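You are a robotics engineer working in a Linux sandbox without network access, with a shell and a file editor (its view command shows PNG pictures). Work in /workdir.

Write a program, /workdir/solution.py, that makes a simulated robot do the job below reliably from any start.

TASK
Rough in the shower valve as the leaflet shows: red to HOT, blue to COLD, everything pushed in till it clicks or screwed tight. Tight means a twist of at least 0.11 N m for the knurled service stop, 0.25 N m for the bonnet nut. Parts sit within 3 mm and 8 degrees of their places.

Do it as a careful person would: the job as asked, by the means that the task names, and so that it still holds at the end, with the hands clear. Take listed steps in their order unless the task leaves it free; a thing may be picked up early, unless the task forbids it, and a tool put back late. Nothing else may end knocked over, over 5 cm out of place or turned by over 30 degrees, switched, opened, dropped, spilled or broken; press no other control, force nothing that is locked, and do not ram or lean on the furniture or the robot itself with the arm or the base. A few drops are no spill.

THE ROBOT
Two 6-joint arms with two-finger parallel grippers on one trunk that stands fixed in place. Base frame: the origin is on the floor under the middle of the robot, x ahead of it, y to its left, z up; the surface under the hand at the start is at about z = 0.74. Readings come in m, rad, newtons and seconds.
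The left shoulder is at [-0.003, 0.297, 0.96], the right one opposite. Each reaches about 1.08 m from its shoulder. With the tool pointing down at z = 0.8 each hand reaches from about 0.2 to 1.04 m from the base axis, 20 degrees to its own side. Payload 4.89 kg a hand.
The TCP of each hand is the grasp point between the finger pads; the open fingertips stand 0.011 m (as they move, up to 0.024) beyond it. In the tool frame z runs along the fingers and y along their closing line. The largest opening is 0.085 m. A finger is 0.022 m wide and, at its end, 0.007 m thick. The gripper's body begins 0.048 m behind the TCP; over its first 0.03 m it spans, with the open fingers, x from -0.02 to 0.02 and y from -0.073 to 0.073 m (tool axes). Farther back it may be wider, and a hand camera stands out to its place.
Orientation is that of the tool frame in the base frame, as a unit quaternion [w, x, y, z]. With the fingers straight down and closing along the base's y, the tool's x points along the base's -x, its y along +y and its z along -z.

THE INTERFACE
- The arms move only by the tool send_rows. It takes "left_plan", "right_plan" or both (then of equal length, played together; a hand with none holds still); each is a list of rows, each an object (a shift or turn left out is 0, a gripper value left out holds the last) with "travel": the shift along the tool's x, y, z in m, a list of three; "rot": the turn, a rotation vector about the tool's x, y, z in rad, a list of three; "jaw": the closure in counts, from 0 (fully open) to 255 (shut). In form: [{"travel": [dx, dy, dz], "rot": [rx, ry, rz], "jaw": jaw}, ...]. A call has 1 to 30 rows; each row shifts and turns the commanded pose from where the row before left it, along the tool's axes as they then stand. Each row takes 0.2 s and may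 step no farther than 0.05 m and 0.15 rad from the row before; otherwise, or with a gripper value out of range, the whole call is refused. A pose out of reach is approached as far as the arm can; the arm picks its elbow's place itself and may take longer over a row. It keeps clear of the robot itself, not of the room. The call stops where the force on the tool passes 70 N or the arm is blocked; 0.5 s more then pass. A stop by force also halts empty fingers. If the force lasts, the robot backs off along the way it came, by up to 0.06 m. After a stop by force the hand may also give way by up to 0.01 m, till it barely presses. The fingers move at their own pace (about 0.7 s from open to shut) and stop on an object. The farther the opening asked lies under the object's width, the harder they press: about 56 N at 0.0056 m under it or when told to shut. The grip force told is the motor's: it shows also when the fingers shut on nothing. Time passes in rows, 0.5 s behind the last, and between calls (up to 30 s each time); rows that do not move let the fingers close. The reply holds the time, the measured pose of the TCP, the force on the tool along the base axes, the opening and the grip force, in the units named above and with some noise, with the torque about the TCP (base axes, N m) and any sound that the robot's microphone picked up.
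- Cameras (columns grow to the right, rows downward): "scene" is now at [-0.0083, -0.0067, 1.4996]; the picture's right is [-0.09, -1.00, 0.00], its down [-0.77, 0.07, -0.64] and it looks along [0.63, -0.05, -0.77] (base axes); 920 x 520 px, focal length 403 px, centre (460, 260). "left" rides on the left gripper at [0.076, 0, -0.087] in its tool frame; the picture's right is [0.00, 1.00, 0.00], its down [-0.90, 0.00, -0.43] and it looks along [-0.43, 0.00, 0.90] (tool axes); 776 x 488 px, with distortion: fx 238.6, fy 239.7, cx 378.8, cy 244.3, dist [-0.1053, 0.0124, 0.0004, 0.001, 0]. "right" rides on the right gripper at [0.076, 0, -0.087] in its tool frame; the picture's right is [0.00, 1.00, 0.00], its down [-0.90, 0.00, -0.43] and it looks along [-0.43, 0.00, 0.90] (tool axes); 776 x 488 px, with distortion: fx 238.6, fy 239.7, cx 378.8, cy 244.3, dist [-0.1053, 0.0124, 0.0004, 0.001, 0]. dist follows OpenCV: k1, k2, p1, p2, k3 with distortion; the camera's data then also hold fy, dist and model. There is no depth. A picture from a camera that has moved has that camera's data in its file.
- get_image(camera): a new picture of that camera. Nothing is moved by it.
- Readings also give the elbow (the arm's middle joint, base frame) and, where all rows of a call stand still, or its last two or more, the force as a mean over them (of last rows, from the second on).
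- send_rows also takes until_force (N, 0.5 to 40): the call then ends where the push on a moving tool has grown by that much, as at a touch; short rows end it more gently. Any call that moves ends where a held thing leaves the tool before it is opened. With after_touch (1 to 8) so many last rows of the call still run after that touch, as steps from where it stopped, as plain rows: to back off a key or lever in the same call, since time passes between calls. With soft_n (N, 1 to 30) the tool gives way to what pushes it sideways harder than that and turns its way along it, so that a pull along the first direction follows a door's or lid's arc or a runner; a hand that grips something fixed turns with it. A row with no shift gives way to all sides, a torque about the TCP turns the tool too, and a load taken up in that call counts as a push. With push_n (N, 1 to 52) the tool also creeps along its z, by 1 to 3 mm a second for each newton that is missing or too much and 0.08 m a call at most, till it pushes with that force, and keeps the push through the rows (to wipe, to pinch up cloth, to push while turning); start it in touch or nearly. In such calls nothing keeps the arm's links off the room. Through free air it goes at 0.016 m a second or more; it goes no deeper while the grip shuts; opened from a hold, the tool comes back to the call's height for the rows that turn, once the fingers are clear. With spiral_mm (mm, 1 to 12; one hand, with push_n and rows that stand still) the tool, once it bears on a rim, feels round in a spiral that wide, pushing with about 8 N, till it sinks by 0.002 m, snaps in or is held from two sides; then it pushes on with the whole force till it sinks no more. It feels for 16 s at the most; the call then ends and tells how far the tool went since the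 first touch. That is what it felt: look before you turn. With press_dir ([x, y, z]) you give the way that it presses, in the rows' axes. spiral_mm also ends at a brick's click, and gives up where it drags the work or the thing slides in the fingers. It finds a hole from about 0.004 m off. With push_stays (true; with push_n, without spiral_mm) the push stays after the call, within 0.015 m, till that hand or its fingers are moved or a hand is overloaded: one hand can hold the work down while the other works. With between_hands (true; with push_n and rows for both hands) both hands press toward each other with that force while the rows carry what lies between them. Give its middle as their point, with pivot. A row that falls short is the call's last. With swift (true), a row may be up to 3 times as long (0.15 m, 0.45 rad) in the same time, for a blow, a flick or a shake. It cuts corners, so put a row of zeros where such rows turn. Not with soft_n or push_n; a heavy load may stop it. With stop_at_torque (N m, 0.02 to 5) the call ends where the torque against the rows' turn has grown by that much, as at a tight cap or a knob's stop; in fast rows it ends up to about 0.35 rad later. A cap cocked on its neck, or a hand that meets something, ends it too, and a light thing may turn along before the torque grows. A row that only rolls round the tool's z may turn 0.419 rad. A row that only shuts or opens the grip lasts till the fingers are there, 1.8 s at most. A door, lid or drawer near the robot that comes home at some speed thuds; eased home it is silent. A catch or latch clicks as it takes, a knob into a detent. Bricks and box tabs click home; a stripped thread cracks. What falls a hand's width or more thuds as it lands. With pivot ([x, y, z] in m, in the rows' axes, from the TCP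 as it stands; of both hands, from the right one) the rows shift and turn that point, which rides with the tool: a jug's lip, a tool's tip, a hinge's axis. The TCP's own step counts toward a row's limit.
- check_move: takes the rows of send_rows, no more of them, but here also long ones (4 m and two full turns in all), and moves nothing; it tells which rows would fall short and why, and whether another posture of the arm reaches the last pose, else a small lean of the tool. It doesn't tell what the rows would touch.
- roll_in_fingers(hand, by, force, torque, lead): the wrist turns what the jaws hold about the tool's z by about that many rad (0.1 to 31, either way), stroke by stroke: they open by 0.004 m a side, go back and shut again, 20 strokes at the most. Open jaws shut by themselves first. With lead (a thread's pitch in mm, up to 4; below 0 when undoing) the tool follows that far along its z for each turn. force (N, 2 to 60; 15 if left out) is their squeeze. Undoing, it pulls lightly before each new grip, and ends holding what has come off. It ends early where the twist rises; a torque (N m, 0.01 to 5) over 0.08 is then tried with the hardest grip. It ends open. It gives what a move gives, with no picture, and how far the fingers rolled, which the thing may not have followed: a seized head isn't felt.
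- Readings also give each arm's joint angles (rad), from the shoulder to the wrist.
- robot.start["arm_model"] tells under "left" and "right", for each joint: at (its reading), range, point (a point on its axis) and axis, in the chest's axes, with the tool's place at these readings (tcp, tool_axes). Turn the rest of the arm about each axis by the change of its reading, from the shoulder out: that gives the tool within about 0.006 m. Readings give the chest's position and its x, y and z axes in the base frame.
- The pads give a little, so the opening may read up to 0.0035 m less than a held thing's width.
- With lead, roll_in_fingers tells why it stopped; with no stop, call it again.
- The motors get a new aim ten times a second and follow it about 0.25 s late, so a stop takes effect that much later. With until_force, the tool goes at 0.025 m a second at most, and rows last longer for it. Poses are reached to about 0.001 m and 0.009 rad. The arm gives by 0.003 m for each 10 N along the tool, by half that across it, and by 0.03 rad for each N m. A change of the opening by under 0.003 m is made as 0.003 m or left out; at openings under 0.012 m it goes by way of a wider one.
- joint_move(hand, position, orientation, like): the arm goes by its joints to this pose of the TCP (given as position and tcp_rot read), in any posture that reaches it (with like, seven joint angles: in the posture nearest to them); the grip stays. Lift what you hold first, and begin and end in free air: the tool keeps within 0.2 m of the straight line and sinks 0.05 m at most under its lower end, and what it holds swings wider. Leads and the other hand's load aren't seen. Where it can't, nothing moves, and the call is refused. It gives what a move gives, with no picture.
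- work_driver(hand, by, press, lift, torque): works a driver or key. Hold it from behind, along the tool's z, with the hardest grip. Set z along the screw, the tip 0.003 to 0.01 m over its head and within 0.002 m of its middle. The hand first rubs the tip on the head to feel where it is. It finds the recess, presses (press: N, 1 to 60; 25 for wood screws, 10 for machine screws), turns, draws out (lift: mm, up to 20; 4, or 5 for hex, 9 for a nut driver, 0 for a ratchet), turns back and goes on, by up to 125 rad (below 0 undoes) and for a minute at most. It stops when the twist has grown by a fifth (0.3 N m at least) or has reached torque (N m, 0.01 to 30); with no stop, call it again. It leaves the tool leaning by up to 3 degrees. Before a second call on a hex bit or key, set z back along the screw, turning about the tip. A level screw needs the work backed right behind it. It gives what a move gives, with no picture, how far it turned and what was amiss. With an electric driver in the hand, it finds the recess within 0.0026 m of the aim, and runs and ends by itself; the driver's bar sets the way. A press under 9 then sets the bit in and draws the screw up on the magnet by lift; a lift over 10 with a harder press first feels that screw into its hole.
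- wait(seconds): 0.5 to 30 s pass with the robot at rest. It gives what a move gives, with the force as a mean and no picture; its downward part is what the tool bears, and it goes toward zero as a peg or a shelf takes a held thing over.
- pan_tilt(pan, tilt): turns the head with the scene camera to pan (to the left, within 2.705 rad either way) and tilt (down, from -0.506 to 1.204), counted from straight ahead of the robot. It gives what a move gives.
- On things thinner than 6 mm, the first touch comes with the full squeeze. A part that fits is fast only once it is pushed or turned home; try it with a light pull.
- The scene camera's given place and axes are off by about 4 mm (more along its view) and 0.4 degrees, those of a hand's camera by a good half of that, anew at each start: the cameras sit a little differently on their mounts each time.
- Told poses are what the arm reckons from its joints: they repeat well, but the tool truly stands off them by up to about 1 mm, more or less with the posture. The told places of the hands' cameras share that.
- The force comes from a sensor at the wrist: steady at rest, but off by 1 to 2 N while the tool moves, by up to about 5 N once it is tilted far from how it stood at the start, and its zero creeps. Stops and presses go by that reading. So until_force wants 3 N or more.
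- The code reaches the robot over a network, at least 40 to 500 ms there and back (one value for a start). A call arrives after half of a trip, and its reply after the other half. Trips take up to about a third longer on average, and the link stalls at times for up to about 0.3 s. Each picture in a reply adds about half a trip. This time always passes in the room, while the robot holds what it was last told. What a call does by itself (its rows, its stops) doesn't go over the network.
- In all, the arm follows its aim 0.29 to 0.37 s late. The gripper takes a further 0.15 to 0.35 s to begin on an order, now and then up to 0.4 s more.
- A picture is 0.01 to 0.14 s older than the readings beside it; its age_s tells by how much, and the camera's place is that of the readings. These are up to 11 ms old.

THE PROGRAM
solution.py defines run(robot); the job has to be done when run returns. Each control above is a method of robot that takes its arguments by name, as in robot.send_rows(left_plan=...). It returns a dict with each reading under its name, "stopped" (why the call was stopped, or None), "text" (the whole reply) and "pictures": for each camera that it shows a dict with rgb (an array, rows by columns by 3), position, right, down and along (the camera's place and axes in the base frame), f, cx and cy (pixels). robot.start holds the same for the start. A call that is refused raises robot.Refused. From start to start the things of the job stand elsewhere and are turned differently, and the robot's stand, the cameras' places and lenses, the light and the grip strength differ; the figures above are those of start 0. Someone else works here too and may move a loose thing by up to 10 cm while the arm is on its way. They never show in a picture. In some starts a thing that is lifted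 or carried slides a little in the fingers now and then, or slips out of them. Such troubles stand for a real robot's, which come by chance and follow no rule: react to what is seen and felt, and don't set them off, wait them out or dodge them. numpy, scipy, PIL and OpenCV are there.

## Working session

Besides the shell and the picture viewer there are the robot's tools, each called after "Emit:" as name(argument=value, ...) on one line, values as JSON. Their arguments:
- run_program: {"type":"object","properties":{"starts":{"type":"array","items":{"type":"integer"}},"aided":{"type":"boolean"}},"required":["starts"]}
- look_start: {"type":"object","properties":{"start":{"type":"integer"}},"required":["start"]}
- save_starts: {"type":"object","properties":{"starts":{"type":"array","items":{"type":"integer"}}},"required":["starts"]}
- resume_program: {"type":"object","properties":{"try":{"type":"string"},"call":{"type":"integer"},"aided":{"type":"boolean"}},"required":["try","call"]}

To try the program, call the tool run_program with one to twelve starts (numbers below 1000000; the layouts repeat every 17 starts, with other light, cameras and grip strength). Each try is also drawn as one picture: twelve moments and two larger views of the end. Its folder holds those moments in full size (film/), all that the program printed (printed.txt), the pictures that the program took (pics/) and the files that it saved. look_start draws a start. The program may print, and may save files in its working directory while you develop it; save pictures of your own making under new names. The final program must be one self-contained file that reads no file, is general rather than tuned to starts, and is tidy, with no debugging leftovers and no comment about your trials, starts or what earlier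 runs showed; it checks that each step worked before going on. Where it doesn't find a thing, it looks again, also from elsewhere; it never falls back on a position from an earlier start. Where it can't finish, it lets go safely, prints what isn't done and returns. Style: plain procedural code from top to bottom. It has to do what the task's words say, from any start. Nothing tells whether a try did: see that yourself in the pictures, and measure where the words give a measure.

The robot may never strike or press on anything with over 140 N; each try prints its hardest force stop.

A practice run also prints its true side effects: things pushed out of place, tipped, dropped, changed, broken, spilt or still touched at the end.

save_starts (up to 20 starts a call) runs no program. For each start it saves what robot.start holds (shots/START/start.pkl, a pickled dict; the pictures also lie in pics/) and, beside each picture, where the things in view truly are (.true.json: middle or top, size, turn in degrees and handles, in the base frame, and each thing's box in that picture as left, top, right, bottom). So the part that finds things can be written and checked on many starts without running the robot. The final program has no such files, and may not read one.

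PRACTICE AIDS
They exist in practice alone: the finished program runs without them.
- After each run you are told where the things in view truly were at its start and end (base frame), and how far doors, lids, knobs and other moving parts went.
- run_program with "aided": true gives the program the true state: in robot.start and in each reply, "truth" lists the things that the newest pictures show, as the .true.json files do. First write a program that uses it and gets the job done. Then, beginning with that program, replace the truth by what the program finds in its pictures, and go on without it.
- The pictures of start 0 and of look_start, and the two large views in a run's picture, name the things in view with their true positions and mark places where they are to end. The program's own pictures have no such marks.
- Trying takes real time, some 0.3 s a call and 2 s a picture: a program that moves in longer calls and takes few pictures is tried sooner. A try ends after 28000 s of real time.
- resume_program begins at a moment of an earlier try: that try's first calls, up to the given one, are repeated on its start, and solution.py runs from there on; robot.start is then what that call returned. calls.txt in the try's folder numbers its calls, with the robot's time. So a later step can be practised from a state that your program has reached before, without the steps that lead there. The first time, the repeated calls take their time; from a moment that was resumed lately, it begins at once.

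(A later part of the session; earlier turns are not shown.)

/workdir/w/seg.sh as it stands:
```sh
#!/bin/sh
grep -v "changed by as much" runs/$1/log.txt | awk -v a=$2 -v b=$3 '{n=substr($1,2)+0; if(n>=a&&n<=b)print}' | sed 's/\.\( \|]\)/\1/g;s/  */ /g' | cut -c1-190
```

Emit:
run_program(starts=[35,37,39,43], aided=true)

```text
start 35: the program ran to its end; ended at 4484 s after 1417 calls; force stops 0; side effects: sv cold on the floor; sv cap1 on the floor; sv plug on the floor; picture: runs/026_start35/film.png
truly, at the start (base frame, m): valve cartridge middle [0.56, -0.169, 0.78], turned -30.0 degrees; red supply tail middle [0.77, 0.118, 0.748], turned 164.0 degrees; red test cap middle [0.818, 0.245, 0.752], turned 154.0 degrees; knurled service stop middle [0.888, 0.0, 0.751], turned -13.0 degrees; blue supply tail middle [0.478, -0.074, 0.748], turned -36.0 degrees; blue test cap middle [0.423, -0.193, 0.752], turned -46.0 degrees; knurled service stop middle [0.48, -0.227, 0.751], turned 141.0 degrees; copper riser middle [0.659, -0.392, 0.748], turned 70.0 degrees; blanking plug middle [0.546, -0.001, 0.752], turned -108.0 degrees; bonnet nut middle [0.81, 0.037, 0.748], turned -66.0 degrees; limit ring middle [0.827, -0.124, 0.748], turned 17.0 degrees; plaster guard middle [0.933, 0.123, 0.768], turned -126.0 degrees; drilled block middle [0.633, -0.265, 0.75], turned -135.0 degrees
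truly, at the end (base frame, m): valve cartridge middle [0.702, -0.052, 0.82], turned -134.0 degrees; red supply tail middle [0.802, 0.045, 0.782], turned 135.0 degrees; red test cap middle [0.942, 0.442, 0.753], turned -106.0 degrees; knurled service stop middle [0.746, -0.011, 0.809], turned -98.0 degrees; blue supply tail middle [0.311, -0.075, 0.008], turned -14.0 degrees; blue test cap middle [0.376, 0.282, 0.013], turned 75.0 degrees; knurled service stop middle [0.661, -0.095, 0.809], turned 10.0 degrees; copper riser middle [0.772, -0.121, 0.782], turned 45.0 degrees; blanking plug middle [0.423, 0.014, 0.012], turned -14.0 degrees; bonnet nut middle [0.704, -0.053, 0.818], turned -56.0 degrees; limit ring middle [0.704, -0.053, 0.842], turned 0.0 degrees; plaster guard middle [1.095, 0.086, 0.768], turned -143.0 degrees; drilled block middle [0.633, -0.265, 0.75], turned -135.0 degrees

start 37: the program ran to its end; ended at 2695 s after 893 calls; force stops 0; side effects: none; picture: runs/026_start37/film.png
truly, at the start (base frame, m): valve cartridge middle [0.576, 0.461, 0.78], turned -163.0 degrees; red supply tail middle [0.477, 0.575, 0.748], turned 178.0 degrees; red test cap middle [0.36, 0.742, 0.752], turned 155.0 degrees; knurled service stop middle [0.542, 0.311, 0.751], turned 50.0 degrees; blue supply tail middle [0.454, 0.17, 0.748], turned 23.0 degrees; blue test cap middle [0.383, 0.073, 0.752], turned 3.0 degrees; knurled service stop middle [0.315, 0.347, 0.751], turned -48.0 degrees; copper riser middle [0.655, 0.124, 0.748], turned 130.0 degrees; blanking plug middle [0.282, 0.265, 0.752], turned -68.0 degrees; bonnet nut middle [0.292, 0.553, 0.748], turned -113.0 degrees; limit ring middle [0.33, 0.433, 0.748], turned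 0.0 degrees; plaster guard middle [0.518, 0.715, 0.768], turned 37.0 degrees; leaflet middle [0.757, 0.492, 0.873], turned -103.0 degrees; drilled block middle [0.535, 0.21, 0.75], turned -90.0 degrees
truly, at the end (base frame, m): red supply tail middle [0.435, 0.549, 0.782], turned 180.0 degrees; red test cap middle [0.435, 0.598, 0.782], turned -180.0 degrees; knurled service stop middle [0.435, 0.35, 0.809], turned 15.0 degrees; blue supply tail middle [0.435, 0.271, 0.782], turned 0.0 degrees; blue test cap middle [0.435, 0.222, 0.782], turned 0.0 degrees; knurled service stop middle [0.435, 0.47, 0.809], turned 74.0 degrees; copper riser middle [0.532, 0.41, 0.782], turned 90.0 degrees; blanking plug middle [0.375, 0.41, 0.782], turned -91.0 degrees; plaster guard middle [0.435, 0.41, 0.839], turned 159.0 degrees; louver slat middle [0.361, 1.017, 0.772], turned -90.0 degrees; louver slat middle [0.407, 1.017, 0.772], turned -90.0 degrees
The valve is roughed in.

start 39: the program ran to its end; ended at 2884 s after 980 calls; force stops 0; side effects: none; picture: runs/026_start39/film.png
truly, at the start (base frame, m): valve cartridge middle [0.789, -0.275, 0.78], turned 64.0 degrees; red supply tail middle [0.881, 0.134, 0.748], turned 153.0 degrees; red test cap middle [0.802, 0.09, 0.752], turned 138.0 degrees; knurled service stop middle [0.632, -0.162, 0.751], turned -139.0 degrees; blue supply tail middle [0.551, -0.275, 0.748], turned -52.0 degrees; blue test cap middle [0.568, -0.149, 0.752], turned -25.0 degrees; knurled service stop middle [0.865, -0.135, 0.751], turned 116.0 degrees; copper riser middle [0.717, -0.438, 0.748], turned 14.0 degrees; blanking plug middle [0.615, -0.057, 0.752], turned -129.0 degrees; bonnet nut middle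 [0.717, 0.083, 0.748], turned 114.0 degrees; limit ring middle [0.609, -0.286, 0.748], turned 125.0 degrees; plaster guard middle [1.057, 0.137, 0.768], turned 169.0 degrees; drilled block middle [0.668, -0.3, 0.75], turned -135.0 degrees
truly, at the end (base frame, m): valve cartridge middle [0.738, -0.087, 0.82], turned -135.0 degrees; red supply tail middle [0.837, 0.01, 0.782], turned 135.0 degrees; red test cap middle [0.872, 0.045, 0.782], turned -45.0 degrees; knurled service stop middle [0.697, -0.131, 0.809], turned -145.0 degrees; blue supply tail middle [0.641, -0.187, 0.782], turned -45.0 degrees; blue test cap middle [0.606, -0.221, 0.782], turned -45.0 degrees; knurled service stop middle [0.781, -0.046, 0.809], turned 133.0 degrees; copper riser middle [0.807, -0.157, 0.782], turned 45.0 degrees; blanking plug middle [0.696, -0.045, 0.783], turned 45.0 degrees; bonnet nut middle [0.739, -0.088, 0.818], turned 141.0 degrees; limit ring middle [0.739, -0.088, 0.842], turned 61.0 degrees; plaster guard middle [1.34, 0.057, 0.769], turned 130.0 degrees; drilled block middle [0.668, -0.301, 0.75], turned -135.0 degrees

start 43: the program ran to its end; ended at 3254 s after 1213 calls; force stops 1, the hardest at 82 N; side effects: sv cold on the floor; picture: runs/026_start43/film.png
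truly, at the start (base frame, m): valve cartridge middle [0.9, 0.362, 0.78], turned -102.0 degrees; red supply tail middle [0.748, 0.15, 0.748], turned 124.0 degrees; red test cap middle [0.887, 0.217, 0.752], turned 139.0 degrees; knurled service stop middle [0.734, -0.157, 0.751], turned 169.0 degrees; blue supply tail middle [0.503, -0.15, 0.748], turned -65.0 degrees; blue test cap middle [0.483, -0.063, 0.752], turned -43.0 degrees; knurled service stop middle [0.435, -0.23, 0.751], turned -68.0 degrees; copper riser middle [0.572, -0.288, 0.748], turned 47.0 degrees; blanking plug middle [0.631, -0.105, 0.752], turned -168.0 degrees; bonnet nut middle [0.888, 0.048, 0.748], turned -16.0 degrees; limit ring middle [0.604, -0.173, 0.748], turned -77.0 degrees; plaster guard middle [1.065, 0.094, 0.768], turned -88.0 degrees; drilled block middle [0.668, -0.23, 0.75], turned -135.0 degrees; leaflet middle [0.883, -0.272, 0.873], turned -134.0 degrees
truly, at the end (base frame, m): red supply tail middle [0.837, 0.081, 0.782], turned 135.0 degrees; red test cap middle [0.872, 0.116, 0.782], turned 135.0 degrees; knurled service stop middle [0.697, -0.06, 0.809], turned 98.0 degrees; blue supply tail middle [0.129, 0.524, 0.008], turned 25.0 degrees; blue test cap middle [0.613, -0.148, 0.753], turned -46.0 degrees; knurled service stop middle [0.781, 0.025, 0.809], turned -163.0 degrees; copper riser middle [0.807, -0.086, 0.782], turned -135.0 degrees; blanking plug middle [0.608, -0.083, 0.752], turned 51.0 degrees; plaster guard middle [0.739, -0.018, 0.839], turned -109.0 degrees
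```

```bash
cd /workdir; for s in 35 39 43; do echo == $s; grep -E "INJECT|PRINT|FAILED|DONE|stopped|Trace" runs/026_start$s/log.txt | cut -c1-170; done
```

```text
== 35
#81 INJECT drop service stop at COLD [-101.    7.  105.]
#84 PRINT service stop at COLD: it slipped out of the fingers
#119     send_rows stopped in row 8 (right hand): the force on the tool changed by as much as was asked; the commanded pose now lies on the row's line, as far along as th
#120     send_rows the right tool went since the first touch: [-0.0019, -0.0004, -0.0033] | stopped in row 3 (right hand): it sank and bears again, or is held from two si
#129     roll_in_fingers fingers rolled: 0.314 | strokes: 2 | stopped: the twist at the wrist rose to the torque asked for
#134     send_rows stopped in row 9 (right hand): the force on the tool changed by as much as was asked; the commanded pose now lies on the row's line, as far along as th
#138 do_step DONE service stop at COLD 523 cpu 72
#150 INJECT drop service stop at HOT [123. -55.  75.]
#153 PRINT service stop at HOT: it slipped out of the fingers
#189     send_rows stopped in row 9 (left hand): the force on the tool changed by as much as was asked; the commanded pose now lies on the row's line, as far along as the
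#198     roll_in_fingers fingers rolled: 0.803 | strokes: 2 | stopped: the twist at the wrist rose to the torque asked for
#203     send_rows stopped in row 9 (left hand): the force on the tool changed by as much as was asked; the commanded pose now lies on the row's line, as far along as the
#207 do_step DONE service stop at HOT 796 cpu 106
#224 INJECT drop valve cartridge [-77.   9. 161.]
#227 PRINT valve cartridge: it slipped out of the fingers
#263     send_rows stopped in row 17 (left hand): the force on the tool changed by as much as was asked; the commanded pose now lies on the row's line, as far along as th
#280     send_rows stopped in row 9 (left hand): the force on the tool changed by as much as was asked; the commanded pose now lies on the row's line, as far along as the
#306     send_rows stopped in row 19 (left hand): the force on the tool changed by as much as was asked; the commanded pose now lies on the row's line, as far along as th
#316 do_step DONE valve cartridge 1074 cpu 167
#326 INJECT drop bonnet nut [ 23.  -1. 177.]
#329 PRINT bonnet nut: it slipped out of the fingers
#361     send_rows stopped in row 17 (left hand): the force on the tool changed by as much as was asked; the commanded pose now lies on the row's line, as far along as th
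#385     send_rows stopped in row 28 (left hand): the force on the tool changed by as much as was asked; the commanded pose now lies on the row's line, as far along as th
#394     roll_in_fingers fingers rolled: 0.489 | strokes: 2 | stopped: the twist at the wrist rose to the torque asked for
#399     send_rows stopped in row 9 (left hand): the force on the tool changed by as much as was asked; the commanded pose now lies on the row's line, as far along as the
#403 do_step DONE bonnet nut 1420 cpu 230
#413 INJECT drop limit ring [ 15. -57. 114.]
#416 PRINT limit ring: it slipped out of the fingers
#443     send_rows stopped in row 8 (right hand): the force on the tool changed by as much as was asked; the commanded pose now lies on the row's line, as far along as th
#463     send_rows stopped in row 17 (right hand): the force on the tool changed by as much as was asked; the commanded pose now lies on the row's line, as far along as t
#484     send_rows stopped in row 16 (right hand): the force on the tool changed by as much as was asked; the commanded pose now lies on the row's line, as far along as t
#492 do_step DONE limit ring 1667 cpu 268
#503 INJECT drop red supply tail [168.  58.  49.]
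#506 PRINT red supply tail: it slipped out of the fingers
#528     send_rows stopped in row 11 (right hand): the force on the tool changed by as much as was asked; the commanded pose now lies on the row's line, as far along as t
#535 do_step DONE red supply tail 1781 cpu 299
#575 PRINT blue supply tail: the blue supply tail is nowhere to be seen
#614 PRINT blue supply tail: the blue supply tail is nowhere to be seen
#653 PRINT blue supply tail: the blue supply tail is nowhere to be seen
#653 FAILED blue supply tail the blue supply tail could not be fitted
#664 INJECT drop blue test cap [-261.   57.   43.]
#667 PRINT blue test cap: it slipped out of the fingers
#714 PRINT blue test cap: it is not home
#745 PRINT blue test cap: it is not home
#781 PRINT blue test cap: it is not home
#815 PRINT blue test cap: the blue test cap is nowhere to be seen
#849 PRINT blue test cap: the blue test cap is nowhere to be seen
#849 FAILED blue test cap the blue test cap could not be fitted
#864 INJECT drop red test cap [246.   6.  76.]
#867 PRINT red test cap: it slipped out of the fingers
#903 PRINT red test cap: the red test cap is nowhere to be seen
#945 PRINT red test cap: the red test cap is nowhere to be seen
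#978 PRINT red test cap: the red test cap is nowhere to be seen
#978 FAILED red test cap the red test cap could not be fitted
#1075 PRINT blanking plug: the blanking plug is nowhere to be seen
#1171 PRINT blanking plug: the blanking plug is nowhere to be seen
#1266 PRINT blanking plug: the blanking plug is nowhere to be seen
#1266 FAILED blanking plug the blanking plug could not be fitted
#1279 INJECT drop copper riser [-231. -195.   37.]
#1282 PRINT copper riser: it slipped out of the fingers
#1307     send_rows stopped in row 11 (right hand): the force on the tool changed by as much as was asked; the commanded pose now lies on the row's line, as far along as 
#1314 do_step DONE copper riser 4157 cpu 647
#1328 INJECT drop plaster guard [ 96. -14. 175.]
#1331 PRINT plaster guard: it slipped out of the fingers
#1361 PRINT plaster guard: there is no room to grip the plaster guard
#1370 PRINT plaster guard: there is no room to grip the plaster guard
#1379 PRINT plaster guard: there is no room to grip the plaster guard
#1388 PRINT plaster guard: there is no room to grip the plaster guard
#1397 PRINT plaster guard: there is no room to grip the plaster guard
#1406 PRINT plaster guard: there is no room to grip the plaster guard
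#1415 PRINT plaster guard: there is no room to grip the plaster guard
#1415 FAILED plaster guard the plaster guard could not be fitted
#1417 PRINT Not done: blue supply tail, blue test cap, red test cap, blanking plug, plaster guard
== 39
#88 INJECT drop service stop at COLD [-287. -142.   42.]
#91 PRINT service stop at COLD: it slipped out of the fingers
#113     send_rows stopped in row 17 (right hand): the force on the tool changed by as much as was asked; the commanded pose now lies on the row's line, as far along as t
#129     send_rows stopped in row 9 (right hand): the force on the tool changed by as much as was asked; the commanded pose now lies on the row's line, as far along as th
#138     roll_in_fingers fingers rolled: 0.628 | strokes: 2 | stopped: the twist at the wrist rose to the torque asked for
#143     send_rows stopped in row 9 (right hand): the force on the tool changed by as much as was asked; the commanded pose now lies on the row's line, as far along as th
#147 do_step DONE service stop at COLD 552 cpu 105
#163 INJECT drop service stop at HOT [ 59. -35. 106.]
#166 PRINT service stop at HOT: it slipped out of the fingers
#205     send_rows stopped in row 17 (right hand): the force on the tool changed by as much as was asked; the commanded pose now lies on the row's line, as far along as t
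#221     send_rows stopped in row 10 (right hand): the force on the tool changed by as much as was asked; the commanded pose now lies on the row's line, as far along as t
#231     roll_in_fingers fingers rolled: 0.314 | strokes: 2 | stopped: the twist at the wrist rose to the torque asked for
#236     send_rows stopped in row 9 (right hand): the force on the tool changed by as much as was asked; the commanded pose now lies on the row's line, as far along as th
#240 do_step DONE service stop at HOT 880 cpu 141
#250 INJECT drop valve cartridge [-44. -76. 105.]
#253 PRINT valve cartridge: it slipped out of the fingers
#276     send_rows stopped in row 17 (right hand): the force on the tool changed by as much as was asked; the commanded pose now lies on the row's line, as far along as t
#293     send_rows stopped in row 9 (right hand): the force on the tool changed by as much as was asked; the commanded pose now lies on the row's line, as far along as th
#319     send_rows stopped in row 19 (right hand): the force on the tool changed by as much as was asked; the commanded pose now lies on the row's line, as far along as t
#329 do_step DONE valve cartridge 1068 cpu 174
#340 INJECT drop bonnet nut [  0.   2. 179.]
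#343 PRINT bonnet nut: it slipped out of the fingers
#366 PRINT bonnet nut: it has slid in the fingers
#368     send_rows stopped in row 12 (right hand): the force on the tool changed by as much as was asked; the commanded pose now lies on the row's line, as far along as t
#385     send_rows stopped in row 28 (right hand): the force on the tool changed by as much as was asked; the commanded pose now lies on the row's line, as far along as t
#395     roll_in_fingers fingers rolled: 0.471 | strokes: 2 | stopped: the twist at the wrist rose to the torque asked for
#400     send_rows stopped in row 9 (right hand): the force on the tool changed by as much as was asked; the commanded pose now lies on the row's line, as far along as th
#404 do_step DONE bonnet nut 1326 cpu 204
#414 INJECT drop limit ring [-24.  -6. 163.]
#417 PRINT limit ring: it slipped out of the fingers
#451 do_step DONE limit ring 1436 cpu 219
#465 INJECT drop red supply tail [167.  -0.  75.]
#468 PRINT red supply tail: it slipped out of the fingers
#498 do_step DONE red supply tail 1551 cpu 240
#509 INJECT drop blue supply tail [-251.    1.   39.]
#512 PRINT blue supply tail: it slipped out of the fingers
#537     send_rows stopped in row 11 (left hand): the force on the tool changed by as much as was asked; the commanded pose now lies on the row's line, as far along as th
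#544 do_step DONE blue supply tail 1654 cpu 264
#554 INJECT drop blue test cap [-210.   12.   84.]
#557 PRINT blue test cap: it slipped out of the fingers
#580     send_rows stopped in row 12 (left hand): the force on the tool changed by as much as was asked; the commanded pose now lies on the row's line, as far along as th
#587 do_step DONE blue test cap 1751 cpu 287
#598 INJECT drop red test cap [212.  12.  83.]
#601 PRINT red test cap: it slipped out of the fingers
#629     send_rows stopped in row 4 (left hand): the force on the tool changed by as much as was asked; the commanded pose now lies on the row's line, as far along as the
#637     send_rows stopped in row 3 (left hand): the force on the tool changed by as much as was asked; the commanded pose now lies on the row's line, as far along as the
#639 PRINT red test cap: it would not go in
#681     send_rows stopped in row 12 (left hand): the force on the tool changed by as much as was asked; the commanded pose now lies on the row's line, as far along as th
#689 do_step DONE red test cap 2022 cpu 330
#700 INJECT drop blanking plug [-13.  92.  74.]
#703 PRINT blanking plug: it slipped out of the fingers
#743     send_rows stopped in row 6 (left hand): the force on the tool changed by as much as was asked; the commanded pose now lies on the row's line, as far along as the
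#744     send_rows the left tool went since the first touch: [0.0041, -0.0047, 0.0009] | stopped in row 3 (left hand): it sank and bears again, or is held from two sides;
#751 do_step DONE blanking plug 2172 cpu 356
#765 INJECT drop copper riser [-165. -193.   38.]
#768 PRINT copper riser: it slipped out of the fingers
#793     send_rows stopped in row 11 (right hand): the force on the tool changed by as much as was asked; the commanded pose now lies on the row's line, as far along as t
#800 do_step DONE copper riser 2289 cpu 374
#813 INJECT drop plaster guard [144. -47. 220.]
#816 PRINT plaster guard: it slipped out of the fingers
#869 PRINT plaster guard: the plaster guard is nowhere to be seen
#919 PRINT plaster guard: the plaster guard is nowhere to be seen
#978 PRINT plaster guard: the plaster guard is nowhere to be seen
#978 FAILED plaster guard the plaster guard could not be fitted
#980 PRINT Not done: plaster guard
== 43
#61 INJECT drop service stop at COLD [-61.  -4. 112.]
#64 PRINT service stop at COLD: it slipped out of the fingers
#102     send_rows stopped in row 10 (right hand): the force on the tool changed by as much as was asked; the commanded pose now lies on the row's line, as far along as t
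#113     roll_in_fingers fingers rolled: 0.646 | strokes: 2 | stopped: the twist at the wrist rose to the torque asked for
#118     send_rows stopped in row 9 (right hand): the force on the tool changed by as much as was asked; the commanded pose now lies on the row's line, as far along as th
#122 do_step DONE service stop at COLD 416 cpu 64
#132 INJECT drop service stop at HOT [-115.   26.   86.]
#135 PRINT service stop at HOT: it slipped out of the fingers
#174 INJECT drop blue test cap [-147.  137.   43.]
#177 PRINT service stop at HOT: it slipped out of the fingers
#210     send_rows stopped in row 9 (right hand): the force on the tool changed by as much as was asked; the commanded pose now lies on the row's line, as far along as th
#221     roll_in_fingers fingers rolled: 0.157 | strokes: 2 | stopped: the twist at the wrist rose to the torque asked for
#226     send_rows stopped in row 9 (right hand): the force on the tool changed by as much as was asked; the commanded pose now lies on the row's line, as far along as th
#229 do_step DONE service stop at HOT 785 cpu 119
#241 INJECT drop valve cartridge [ 96.  38. 145.]
#244 PRINT valve cartridge: it slipped out of the fingers
#322     send_rows stopped in row 9 (right hand): the force on the tool changed by as much as was asked; the commanded pose now lies on the row's line, as far along as th
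#348     send_rows stopped in row 19 (right hand): the force on the tool changed by as much as was asked; the commanded pose now lies on the row's line, as far along as t
#358 do_step DONE valve cartridge 1091 cpu 174
#369 INJECT drop bonnet nut [117. -47.  89.]
#372 PRINT bonnet nut: it slipped out of the fingers
#438     send_rows stopped in row 27 (right hand): the force on the tool changed by as much as was asked; the commanded pose now lies on the row's line, as far along as t
#447     roll_in_fingers fingers rolled: 0.506 | strokes: 2 | stopped: the twist at the wrist rose to the torque asked for
#452     send_rows stopped in row 9 (right hand): the force on the tool changed by as much as was asked; the commanded pose now lies on the row's line, as far along as th
#456 do_step DONE bonnet nut 1445 cpu 239
#466 INJECT drop limit ring [-116.   -8.   98.]
#469 PRINT limit ring: it slipped out of the fingers
#503     send_rows stopped in row 7 (right hand): the force on the tool changed by as much as was asked; the commanded pose now lies on the row's line, as far along as th
#504     send_rows the right tool went since the first touch: [-0.0007, -0.0003, 0.0001] | stopped in row 3 (right hand): it sank and bears again, or is held from two sid
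#511 do_step DONE limit ring 1583 cpu 270
#522 INJECT drop red supply tail [136.  83.  46.]
#525 PRINT red supply tail: it slipped out of the fingers
#548     send_rows stopped in row 11 (right hand): the force on the tool changed by as much as was asked; the commanded pose now lies on the row's line, as far along as t
#554 do_step DONE red supply tail 1680 cpu 292
#565 INJECT drop blue supply tail [-232.   52.   53.]
#568 PRINT blue supply tail: it slipped out of the fingers
#608 PRINT blue supply tail: the blue supply tail is nowhere to be seen
#639 PRINT blue supply tail: the blue supply tail is nowhere to be seen
#670 PRINT blue supply tail: the blue supply tail is nowhere to be seen
#670 FAILED blue supply tail the blue supply tail could not be fitted
#702 PRINT blue test cap: it is not home
#732 PRINT blue test cap: it is not home
#763 PRINT blue test cap: it is not home
#792 PRINT blue test cap: it is not home
#831 PRINT blue test cap: it is not home
#866 PRINT blue test cap: it is not home
#906 PRINT blue test cap: it is not home
#951 PRINT blue test cap: it is not home
#951 FAILED blue test cap the blue test cap could not be fitted
#971 INJECT drop red test cap [218.   1.  82.]
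#974 PRINT red test cap: it slipped out of the fingers
#994     send_rows stopped in row 4 (left hand): the force on the tool passed its limit at 82 N (the readings are from after the stop); the commanded pose is now the meas
#995 PRINT red test cap: the left hand was stopped on its way
#997     send_rows stopped in row 14 (left hand): the force on the tool changed by as much as was asked; the commanded pose now lies on the row's line, as far along as th
#1030 do_step DONE red test cap 2802 cpu 530
#1039     send_rows stopped in row 14 (left hand): the force on the tool changed by as much as was asked; the commanded pose now lies on the row's line, as far along as t
#1041 PRINT blanking plug: the fingers met something on their way down
#1052     send_rows stopped in row 14 (right hand): the force on the tool changed by as much as was asked; the commanded pose now lies on the row's line, as far along as 
#1054 PRINT blanking plug: the fingers met something on their way down
#1062     send_rows stopped in row 14 (right hand): the force on the tool changed by as much as was asked; the commanded pose now lies on the row's line, as far along as 
#1064 PRINT blanking plug: the fingers met something on their way down
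#1071     send_rows stopped in row 14 (right hand): the force on the tool changed by as much as was asked; the commanded pose now lies on the row's line, as far along as 
#1073 PRINT blanking plug: the fingers met something on their way down
#1081     send_rows stopped in row 14 (right hand): the force on the tool changed by as much as was asked; the commanded pose now lies on the row's line, as far along as 
#1083 PRINT blanking plug: the fingers met something on their way down
#1090     send_rows stopped in row 14 (right hand): the force on the tool changed by as much as was asked; the commanded pose now lies on the row's line, as far along as 
#1092 PRINT blanking plug: the fingers met something on their way down
#1102     send_rows stopped in row 14 (right hand): the force on the tool changed by as much as was asked; the commanded pose now lies on the row's line, as far along as 
#1104 PRINT blanking plug: the fingers met something on their way down
#1112     send_rows stopped in row 14 (right hand): the force on the tool changed by as much as was asked; the commanded pose now lies on the row's line, as far along as 
#1114 PRINT blanking plug: the fingers met something on their way down
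#1114 FAILED blanking plug the blanking plug could not be fitted
#1125 INJECT drop copper riser [ -30. -121.   76.]
#1128 PRINT copper riser: it slipped out of the fingers
#1152     send_rows stopped in row 11 (right hand): the force on the tool changed by as much as was asked; the commanded pose now lies on the row's line, as far along as 
#1159 do_step DONE copper riser 3121 cpu 592
#1175 INJECT drop plaster guard [ 205. -102.  103.]
#1178 PRINT plaster guard: it slipped out of the fingers
#1211 do_step DONE plaster guard 3244 cpu 603
#1213 PRINT Not done: blue supply tail, blue test cap, blanking plug
```

```bash
cd /workdir && cat src/3_plan.py
```

```text
# ---------------------------------------------------------------- free space and ways through it

def hand_balls(width):
    """Balls (x, y, z, radius) in the tool's frame that fill the gripper, its camera, the box opposite and the wrist."""
    tip, pad = finger_reach(width), width / 2
    finger = [(x, pad + 3.5, tip - back, 3.5) for x in (-7.5, 0, 7.5) for back in (3.5, 10, 17)]
    for x in (-1, 1):
        finger += [(5 * x, pad + 8, tip - 27, 8), (6 * x, pad + 16, tip - 43, 13), (8 * x, pad + 23, tip - 55, 13),
                   (8 * x, pad / 2 + 42, -62, 15), (8 * x, 60, -85, 15)]
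    half = finger + [(0, 20, -72, 24), (-43, 7, -92, 20), (-43, 7, -110, 20)]
    body = [(0, 0, -100, 41), (0, 0, -140, 44), (0, 0, -190, 48), (0, 0, -255, 62), (50, 0, -112, 26), (81, 0, -98, 31)]
    return np.vstack([half, np.multiply(half, (1, -1, 1, 1)), body]) * MM


def part_balls(part, grip):
    """Balls along a held part, in the tool's frame."""
    along = np.linspace(0, part["length"], int(part["length"] / 0.012) + 2)
    radii = [max(np.hypot(*part["skin"][abs(part["skin"][:, 2] - s) < 0.006, :2].T)) for s in along]
    return np.column_stack([placed(grip, along[:, None] * Z), radii])


def lowest(T, balls):
    return (placed(T, balls[:, :3])[:, 2] - balls[:, 3]).min()


def surroundings(hand, without=None):
    """A search tree over the surfaces of everything that is known to stand on the bench."""
    clouds = [placed(now["valve"][hand], now["valve skin"])]
    clouds += [placed(T, points) for T, points in now["things"].values()]
    clouds += [placed(part["pose"], part["skin"]) for part in now["parts"]
               if part is not without and part["pose"] is not None]
    return cKDTree(np.vstack(clouds))


def posture(hand, T):
    """The joint angles for T if they are well within range and keep off the robot, bench and roof; else None."""
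    q = joints_for(hand, T)
    if q is None or not (0.22 < q[2] < 2.66 and -1 < q[3] < 4.6 and 0.4 < q[4] < 2.74 and abs(q[5]) < 2.98):
        return None
    corners = arm_at(hand, q)[1]
    wrist = corners[3:]
    low = np.vstack([wrist - 0.04 * Z, placed(T, [(0, 0, 0), (0.081, 0, -0.098)])])
    under_roof = placed(inverse(now["valve"][hand]), corners) @ (0, 1, -0.9) > -0.80
    own_base = np.hypot(*(wrist - now["arm"]["base"] * (1, SIDE[hand], 1))[:, :2].T).min()
    links = np.vstack([wrist, low[-2:], (corners[2] + corners[3]) / 2])
    other_arm = np.linalg.norm(links[:, None] - now["parked arm"][OTHER[hand]], axis=2).min()
    if (own_base < 0.14 or other_arm < 0.17 or wrist[:, 2].min() < BENCH + 0.095 or not under_roof.all()
            or ((low[:, 0] < 0.25) & (low[:, 2] < 0.86)).any()):
        return None
    return q


def clearance(hand, T, balls, tree):
    """The least gap between the hand or forearm and the surroundings; below zero if the arm can't go there."""
    q = posture(hand, T)
    if q is None:
        return -1
    elbow, end, wrist = arm_at(hand, q)[1][2:5]
    centres = np.vstack([placed(T, balls[:, :3]), wrist, np.linspace(end, elbow, 4, endpoint=False)])
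    radii = np.append(balls[:, 3], (0.065, 0.065, 0.055, 0.055, 0.055))
    camera = placed(T, (0.081, 0, -0.098))[2] - 0.034 - BENCH
    if (centres[:, 2] - radii).min() < now["valve"][hand][2, 3] + MM:
        return -1
    return min((tree.query(centres, distance_upper_bound=0.09)[0] - radii).min(), camera, 0.025)


def strain(hand, poses, width, tree, gap):
    """How awkward it is to work in these poses; infinite if one is out of reach or leaves less than gap."""
    worst = 0.0
    balls = hand_balls(width)
    for T in poses:
        q, room = joints_for(hand, T), clearance(hand, T, balls, tree)
        if room < gap:
            return math.inf
        worst = max(worst, 2 * max(0, 0.55 - q[2]) + 2 * max(0, q[2] - 2.5) + max(0, abs(q[5]) - 2.6)
                    + 0.03 * abs(q[5]) + 120 * max(0, 3 * gap - room) + setbacks_at(T))
    return worst


def easiest(ways, touched=None):
    """Of several ways for shut fingers, the hand and the way with the least strain; (None, None) if none will do."""
    trees = {hand: surroundings(hand, touched) for hand in HANDS}
    cost, hand, way = min(((strain(hand, way, 0, trees[hand], 2 * MM) + lean_of(way[0]), hand, way)
                           for hand in HANDS for way in ways), key=lambda option: option[0])
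    return (hand, way) if cost < math.inf else (None, None)


def raised(hand, T, height):
    """T lifted to a height, and drawn in or out as far as the arm needs for that."""
    out = unit((T[:3, 3] - now["arm"]["base"] * (1, SIDE[hand], 1)) * (1, 1, 0))
    rise = max(0.0, height - T[2, 3])
    for slope in (0, -0.2, 0.2, -0.5, 0.5, -1, -2):
        lifted = shifted(T, rise * (Z + slope * out))
        if posture(hand, lifted) is not None:
            return lifted
    return shifted(T, rise * Z)


def swing(hand, A, B, step=0.03):
    """Poses from A to B by way of the joints, which keeps the wrist within its range."""
    qa, qb = joints_for(hand, A), joints_for(hand, B)
    if qa is None or qb is None:
        return between(A, B, step)
    n = max(1, math.ceil(abs(qb - qa).max() / 0.11), math.ceil(np.linalg.norm(B[:3, 3] - A[:3, 3]) / step))
    way = [arm_at(hand, qa + (qb - qa) * k / n)[0] for k in range(1, n)]
    for k, T in enumerate(way, 1):
        T[2, 3] = A[2, 3] + (B[2, 3] - A[2, 3]) * k / n
    return way + [B]


def low_way(hand, start, goal, load, tree):
    """Poses that carry a part straight from above start to above goal, no higher than it takes; or None."""
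    part, grip = now["held"][hand]
    way = [start] + swing(hand, start, goal, 0.015)
    centres = np.linspace(middle(part, start @ grip), middle(part, goal @ grip), len(way))
    heights = []
    for k, (T, centre) in enumerate(zip(way, centres)):
        T = shifted(T, (centre - middle(part, T @ grip)) * (1, 1, 0))
        least = T[2, 3] + BENCH + 0.03 - lowest(T, load)
        least = least if 0 < k < len(way) - 1 else max(least, T[2, 3])
        way[k] = shifted(T, -T[2, 3] * Z)
        heights.append(next((height for height in least + np.arange(0, 0.2, 0.008)
                             if clearance(hand, shifted(way[k], height * Z), load, tree) > 0.016), None))
    if None in heights:
        return None
    heights = np.max([heights, heights[:1] + heights[:-1], heights[1:] + heights[-1:]], axis=0)
    heights = np.minimum(np.maximum.accumulate(heights), np.maximum.accumulate(heights[::-1])[::-1])
    return [shifted(T, height * Z) for T, height in zip(way, heights)]


def way_between(hand, start, goal):
    """A clear way up, across and down, or None."""
    part, grip = now["held"][hand] or (None, None)
    tree = surroundings(hand, part)
    fingers = hand_balls(opening(hand))
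    load = np.vstack([fingers, part_balls(part, grip)]) if part else fingers
    ways = [low_way(hand, start, goal, load, tree)] if part else []
    for height in BENCH + np.array([0.12, 0.15, 0.18, 0.21, 0.25, 0.30]):
        up = raised(hand, start, height)
        ways.append([up] + swing(hand, up, raised(hand, goal, height)))
    for way in filter(None, ways):
        upright = [T for T in between(start, way[0], 0.02) + between(goal, way[-1], 0.02)
                   if min(np.linalg.norm(T[:3, 3] - end[:3, 3]) for end in (start, goal)) > 0.02]
        if (all(clearance(hand, T, load, tree) > 0.012 for T in way[1:-1])
                and all(clearance(hand, T, fingers, tree) > 0 for T in upright)):
            return way + [goal]
    return None


def way_to(hand, goal):
    """A clear way to goal, if need be by a detour; or None."""
    way = way_between(hand, now["aim"][hand], goal)
    for via in (pose(placed(now["valve"][hand], (0, 0.03, 0.26)), pointing_down(0)), parking(hand)):
        if way is None:
            first, second = way_between(hand, now["aim"][hand], via), way_between(hand, via, goal)
            way = first and second and first + second
    return way


def setback(T, text):
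    """Notes that working from a pose went wrong, so that the next plan prefers another."""
    now["setbacks"].append(T)
    return RuntimeError(text)


def setbacks_at(T):
    return sum((abs(T - earlier) < (0.1, 0.1, 0.1, 0.006)).all() for earlier in now["setbacks"])


def travel(hand, goal):
    """Takes the hand to goal round whatever stands on the bench, gently if it carries a part."""
    park(OTHER[hand])
    if np.linalg.norm((tool(hand) - now["aim"][hand])[:3, 3]) > 5 * MM:
        now["aim"][hand] = tool(hand)
    way = way_to(hand, goal)
    if way is None:
        raise setback(goal, "there is no clear way for the %s hand" % hand)
    if not move(hand, way, 0.018 if now["held"][hand] else 0.045):
        if now["held"][hand]:
            set_fingers(hand, 0)
            if opening(hand) < 5:
                raise RuntimeError("it slipped out of the fingers")
        raise setback(goal, "the %s hand was stopped on its way" % hand)


def parking(hand):
    angle = 60 * DEG if hand == "left" else -10 * DEG
    return pose(now["arm"]["base"] * (1, SIDE[hand], 1) + 0.36 * level(angle) + 0.09 * Z, pointing_down(angle))


def park(hand):
    goal = parking(hand)
    if np.linalg.norm(tool(hand)[:3, 3] - goal[:3, 3]) > 0.02:
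        up = raised(hand, now["aim"][hand], BENCH + 0.25)
        move(hand, way_to(hand, goal) or [up] + swing(hand, up, goal))


def viewpoints(hand, target, distance):
    """Free tool poses whose camera has target in clear view, each with the direction it looks in."""
    tree = surroundings(hand)
    sight = unit((-0.15, 0, 1))
    found = []
    for heading, tilt in itertools.product(range(0, 360, 30), (0, -20, 20, -35, 35, -50)):
        axes = pointing_down(heading * DEG, tilt * DEG)
        T = pose(target - axes @ (np.array([0.076, 0, -0.087]) + distance * sight), axes)
        if T[2, 3] > BENCH + 0.055 and not setbacks_at(T) and strain(hand, [T], opening(hand), tree, 0.012) < math.inf:
            found.append((T, axes @ sight))
    return found


def best_view(hand, target, distance):
    """The viewpoint that looks most nearly straight down on target, with its cost; None if there is none."""
    wrist = SIDE[hand] * now["readings"][hand + "_joint angles"][6]
    for farther in (0, 0.04, 0.09):
        views = [(math.acos(-sight[2]) + 0.04 * abs(joints_for(hand, T)[5] - wrist) + 3 * farther, T)
                 for T, sight in viewpoints(hand, target, distance + farther)]
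        for view in sorted(views, key=lambda view: view[0])[:4]:
            if way_to(hand, view[1]):
                return view
    return None


def varied_views(hand, target, distance, count):
    """Viewpoints that differ from each other as much as they can."""
    views = []
    for farther in (0, 0.05, 0.12):
        if len(views) < 3 * count:
            views += [T for T, sight in viewpoints(hand, target, distance + farther)
                      if lean_of(T) < 40 * DEG or farther]
    chosen = sorted(views, key=lean_of)[:1]
    while views and len(chosen) < count:
        chosen.append(max(views, key=lambda T: min(np.linalg.norm(T[:3, :3] - C[:3, :3]) for C in chosen)))
    return sorted(chosen, key=lambda T: joints_for(hand, T)[5])
```

```bash
cd /workdir && grep -E "MOVED|INJECT" runs/026_start35/log.txt | cut -c1-150 | head -50; echo; sh w/seg.sh 026_start43 968 1000 | cut -c1-220; echo;  sh w/seg.sh 026_start43 555 580 | cut -c1-220
```

```text
#81 INJECT drop service stop at COLD [-101.    7.  105.]
#89 MOVED blanking plug [-73. 149.  12.] -> [-149.  246. -728.] 90 -14.0
#150 INJECT drop service stop at HOT [123. -55.  75.]
#224 INJECT drop valve cartridge [-77.   9. 161.]
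#232 MOVED blue supply tail [-173.  145.    8.] -> [-291.  264. -732.] 90 -14.0
#326 INJECT drop bonnet nut [ 23.  -1. 177.]
#365 MOVED red test cap [293. 128.  12.] -> [357.  27.  13.] 90 -25.0
#413 INJECT drop limit ring [ 15. -57. 114.]
#503 INJECT drop red supply tail [168.  58.  49.]
#664 INJECT drop blue test cap [-261.   57.   43.]
#864 INJECT drop red test cap [246.   6.  76.]
#1279 INJECT drop copper riser [-231. -195.   37.]
#1328 INJECT drop plaster guard [ 96. -14. 175.]

#971 INJECT drop red test cap [218 1 82]
#974 PRINT red test cap: it slipped out of the fingers
#985 measure_anyhow red test cap at [218 1 20] 0.89 0.90 [201 1 13] 90 true [200 1 13] 90
#985 search red test cap True
#985 look_closely red test cap 1 [201 1 13] 0.0 T err [ 0.7 0.8 -0.2]
#985 pick_up left home cost 0.1 lean 0/0 w 24.3+13
#994 send_rows stopped in row 4 (left hand): the force on the tool passed its limit at 82 N (the readings are from after the stop); the commanded pose is now the measured one
#995 PRINT red test cap: the left hand was stopped on its way

#557 look_closely blue supply tail 0.89 [-264 76 8] 0.0 err [ 0.4 -0.1 -0 ]
#557 pick_up right home cost 0.0 lean 0/0 w 15.5+13
#565 INJECT drop blue supply tail [-232 52 53]
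#568 send_rows heard: thud, thud
#568 PRINT blue supply tail: it slipped out of the fingers
#573 MOVED blanking plug [-205 41 12] -> [-167 43 12] 90 -130.0
#579 MOVED copper riser [-310 -72 8] -> [-358 -52 8] 90 52.0
#579 measure_anyhow blue supply tail at [-232 52 20] 0.22 0.11 none true [ -45 814 -732] 90
```

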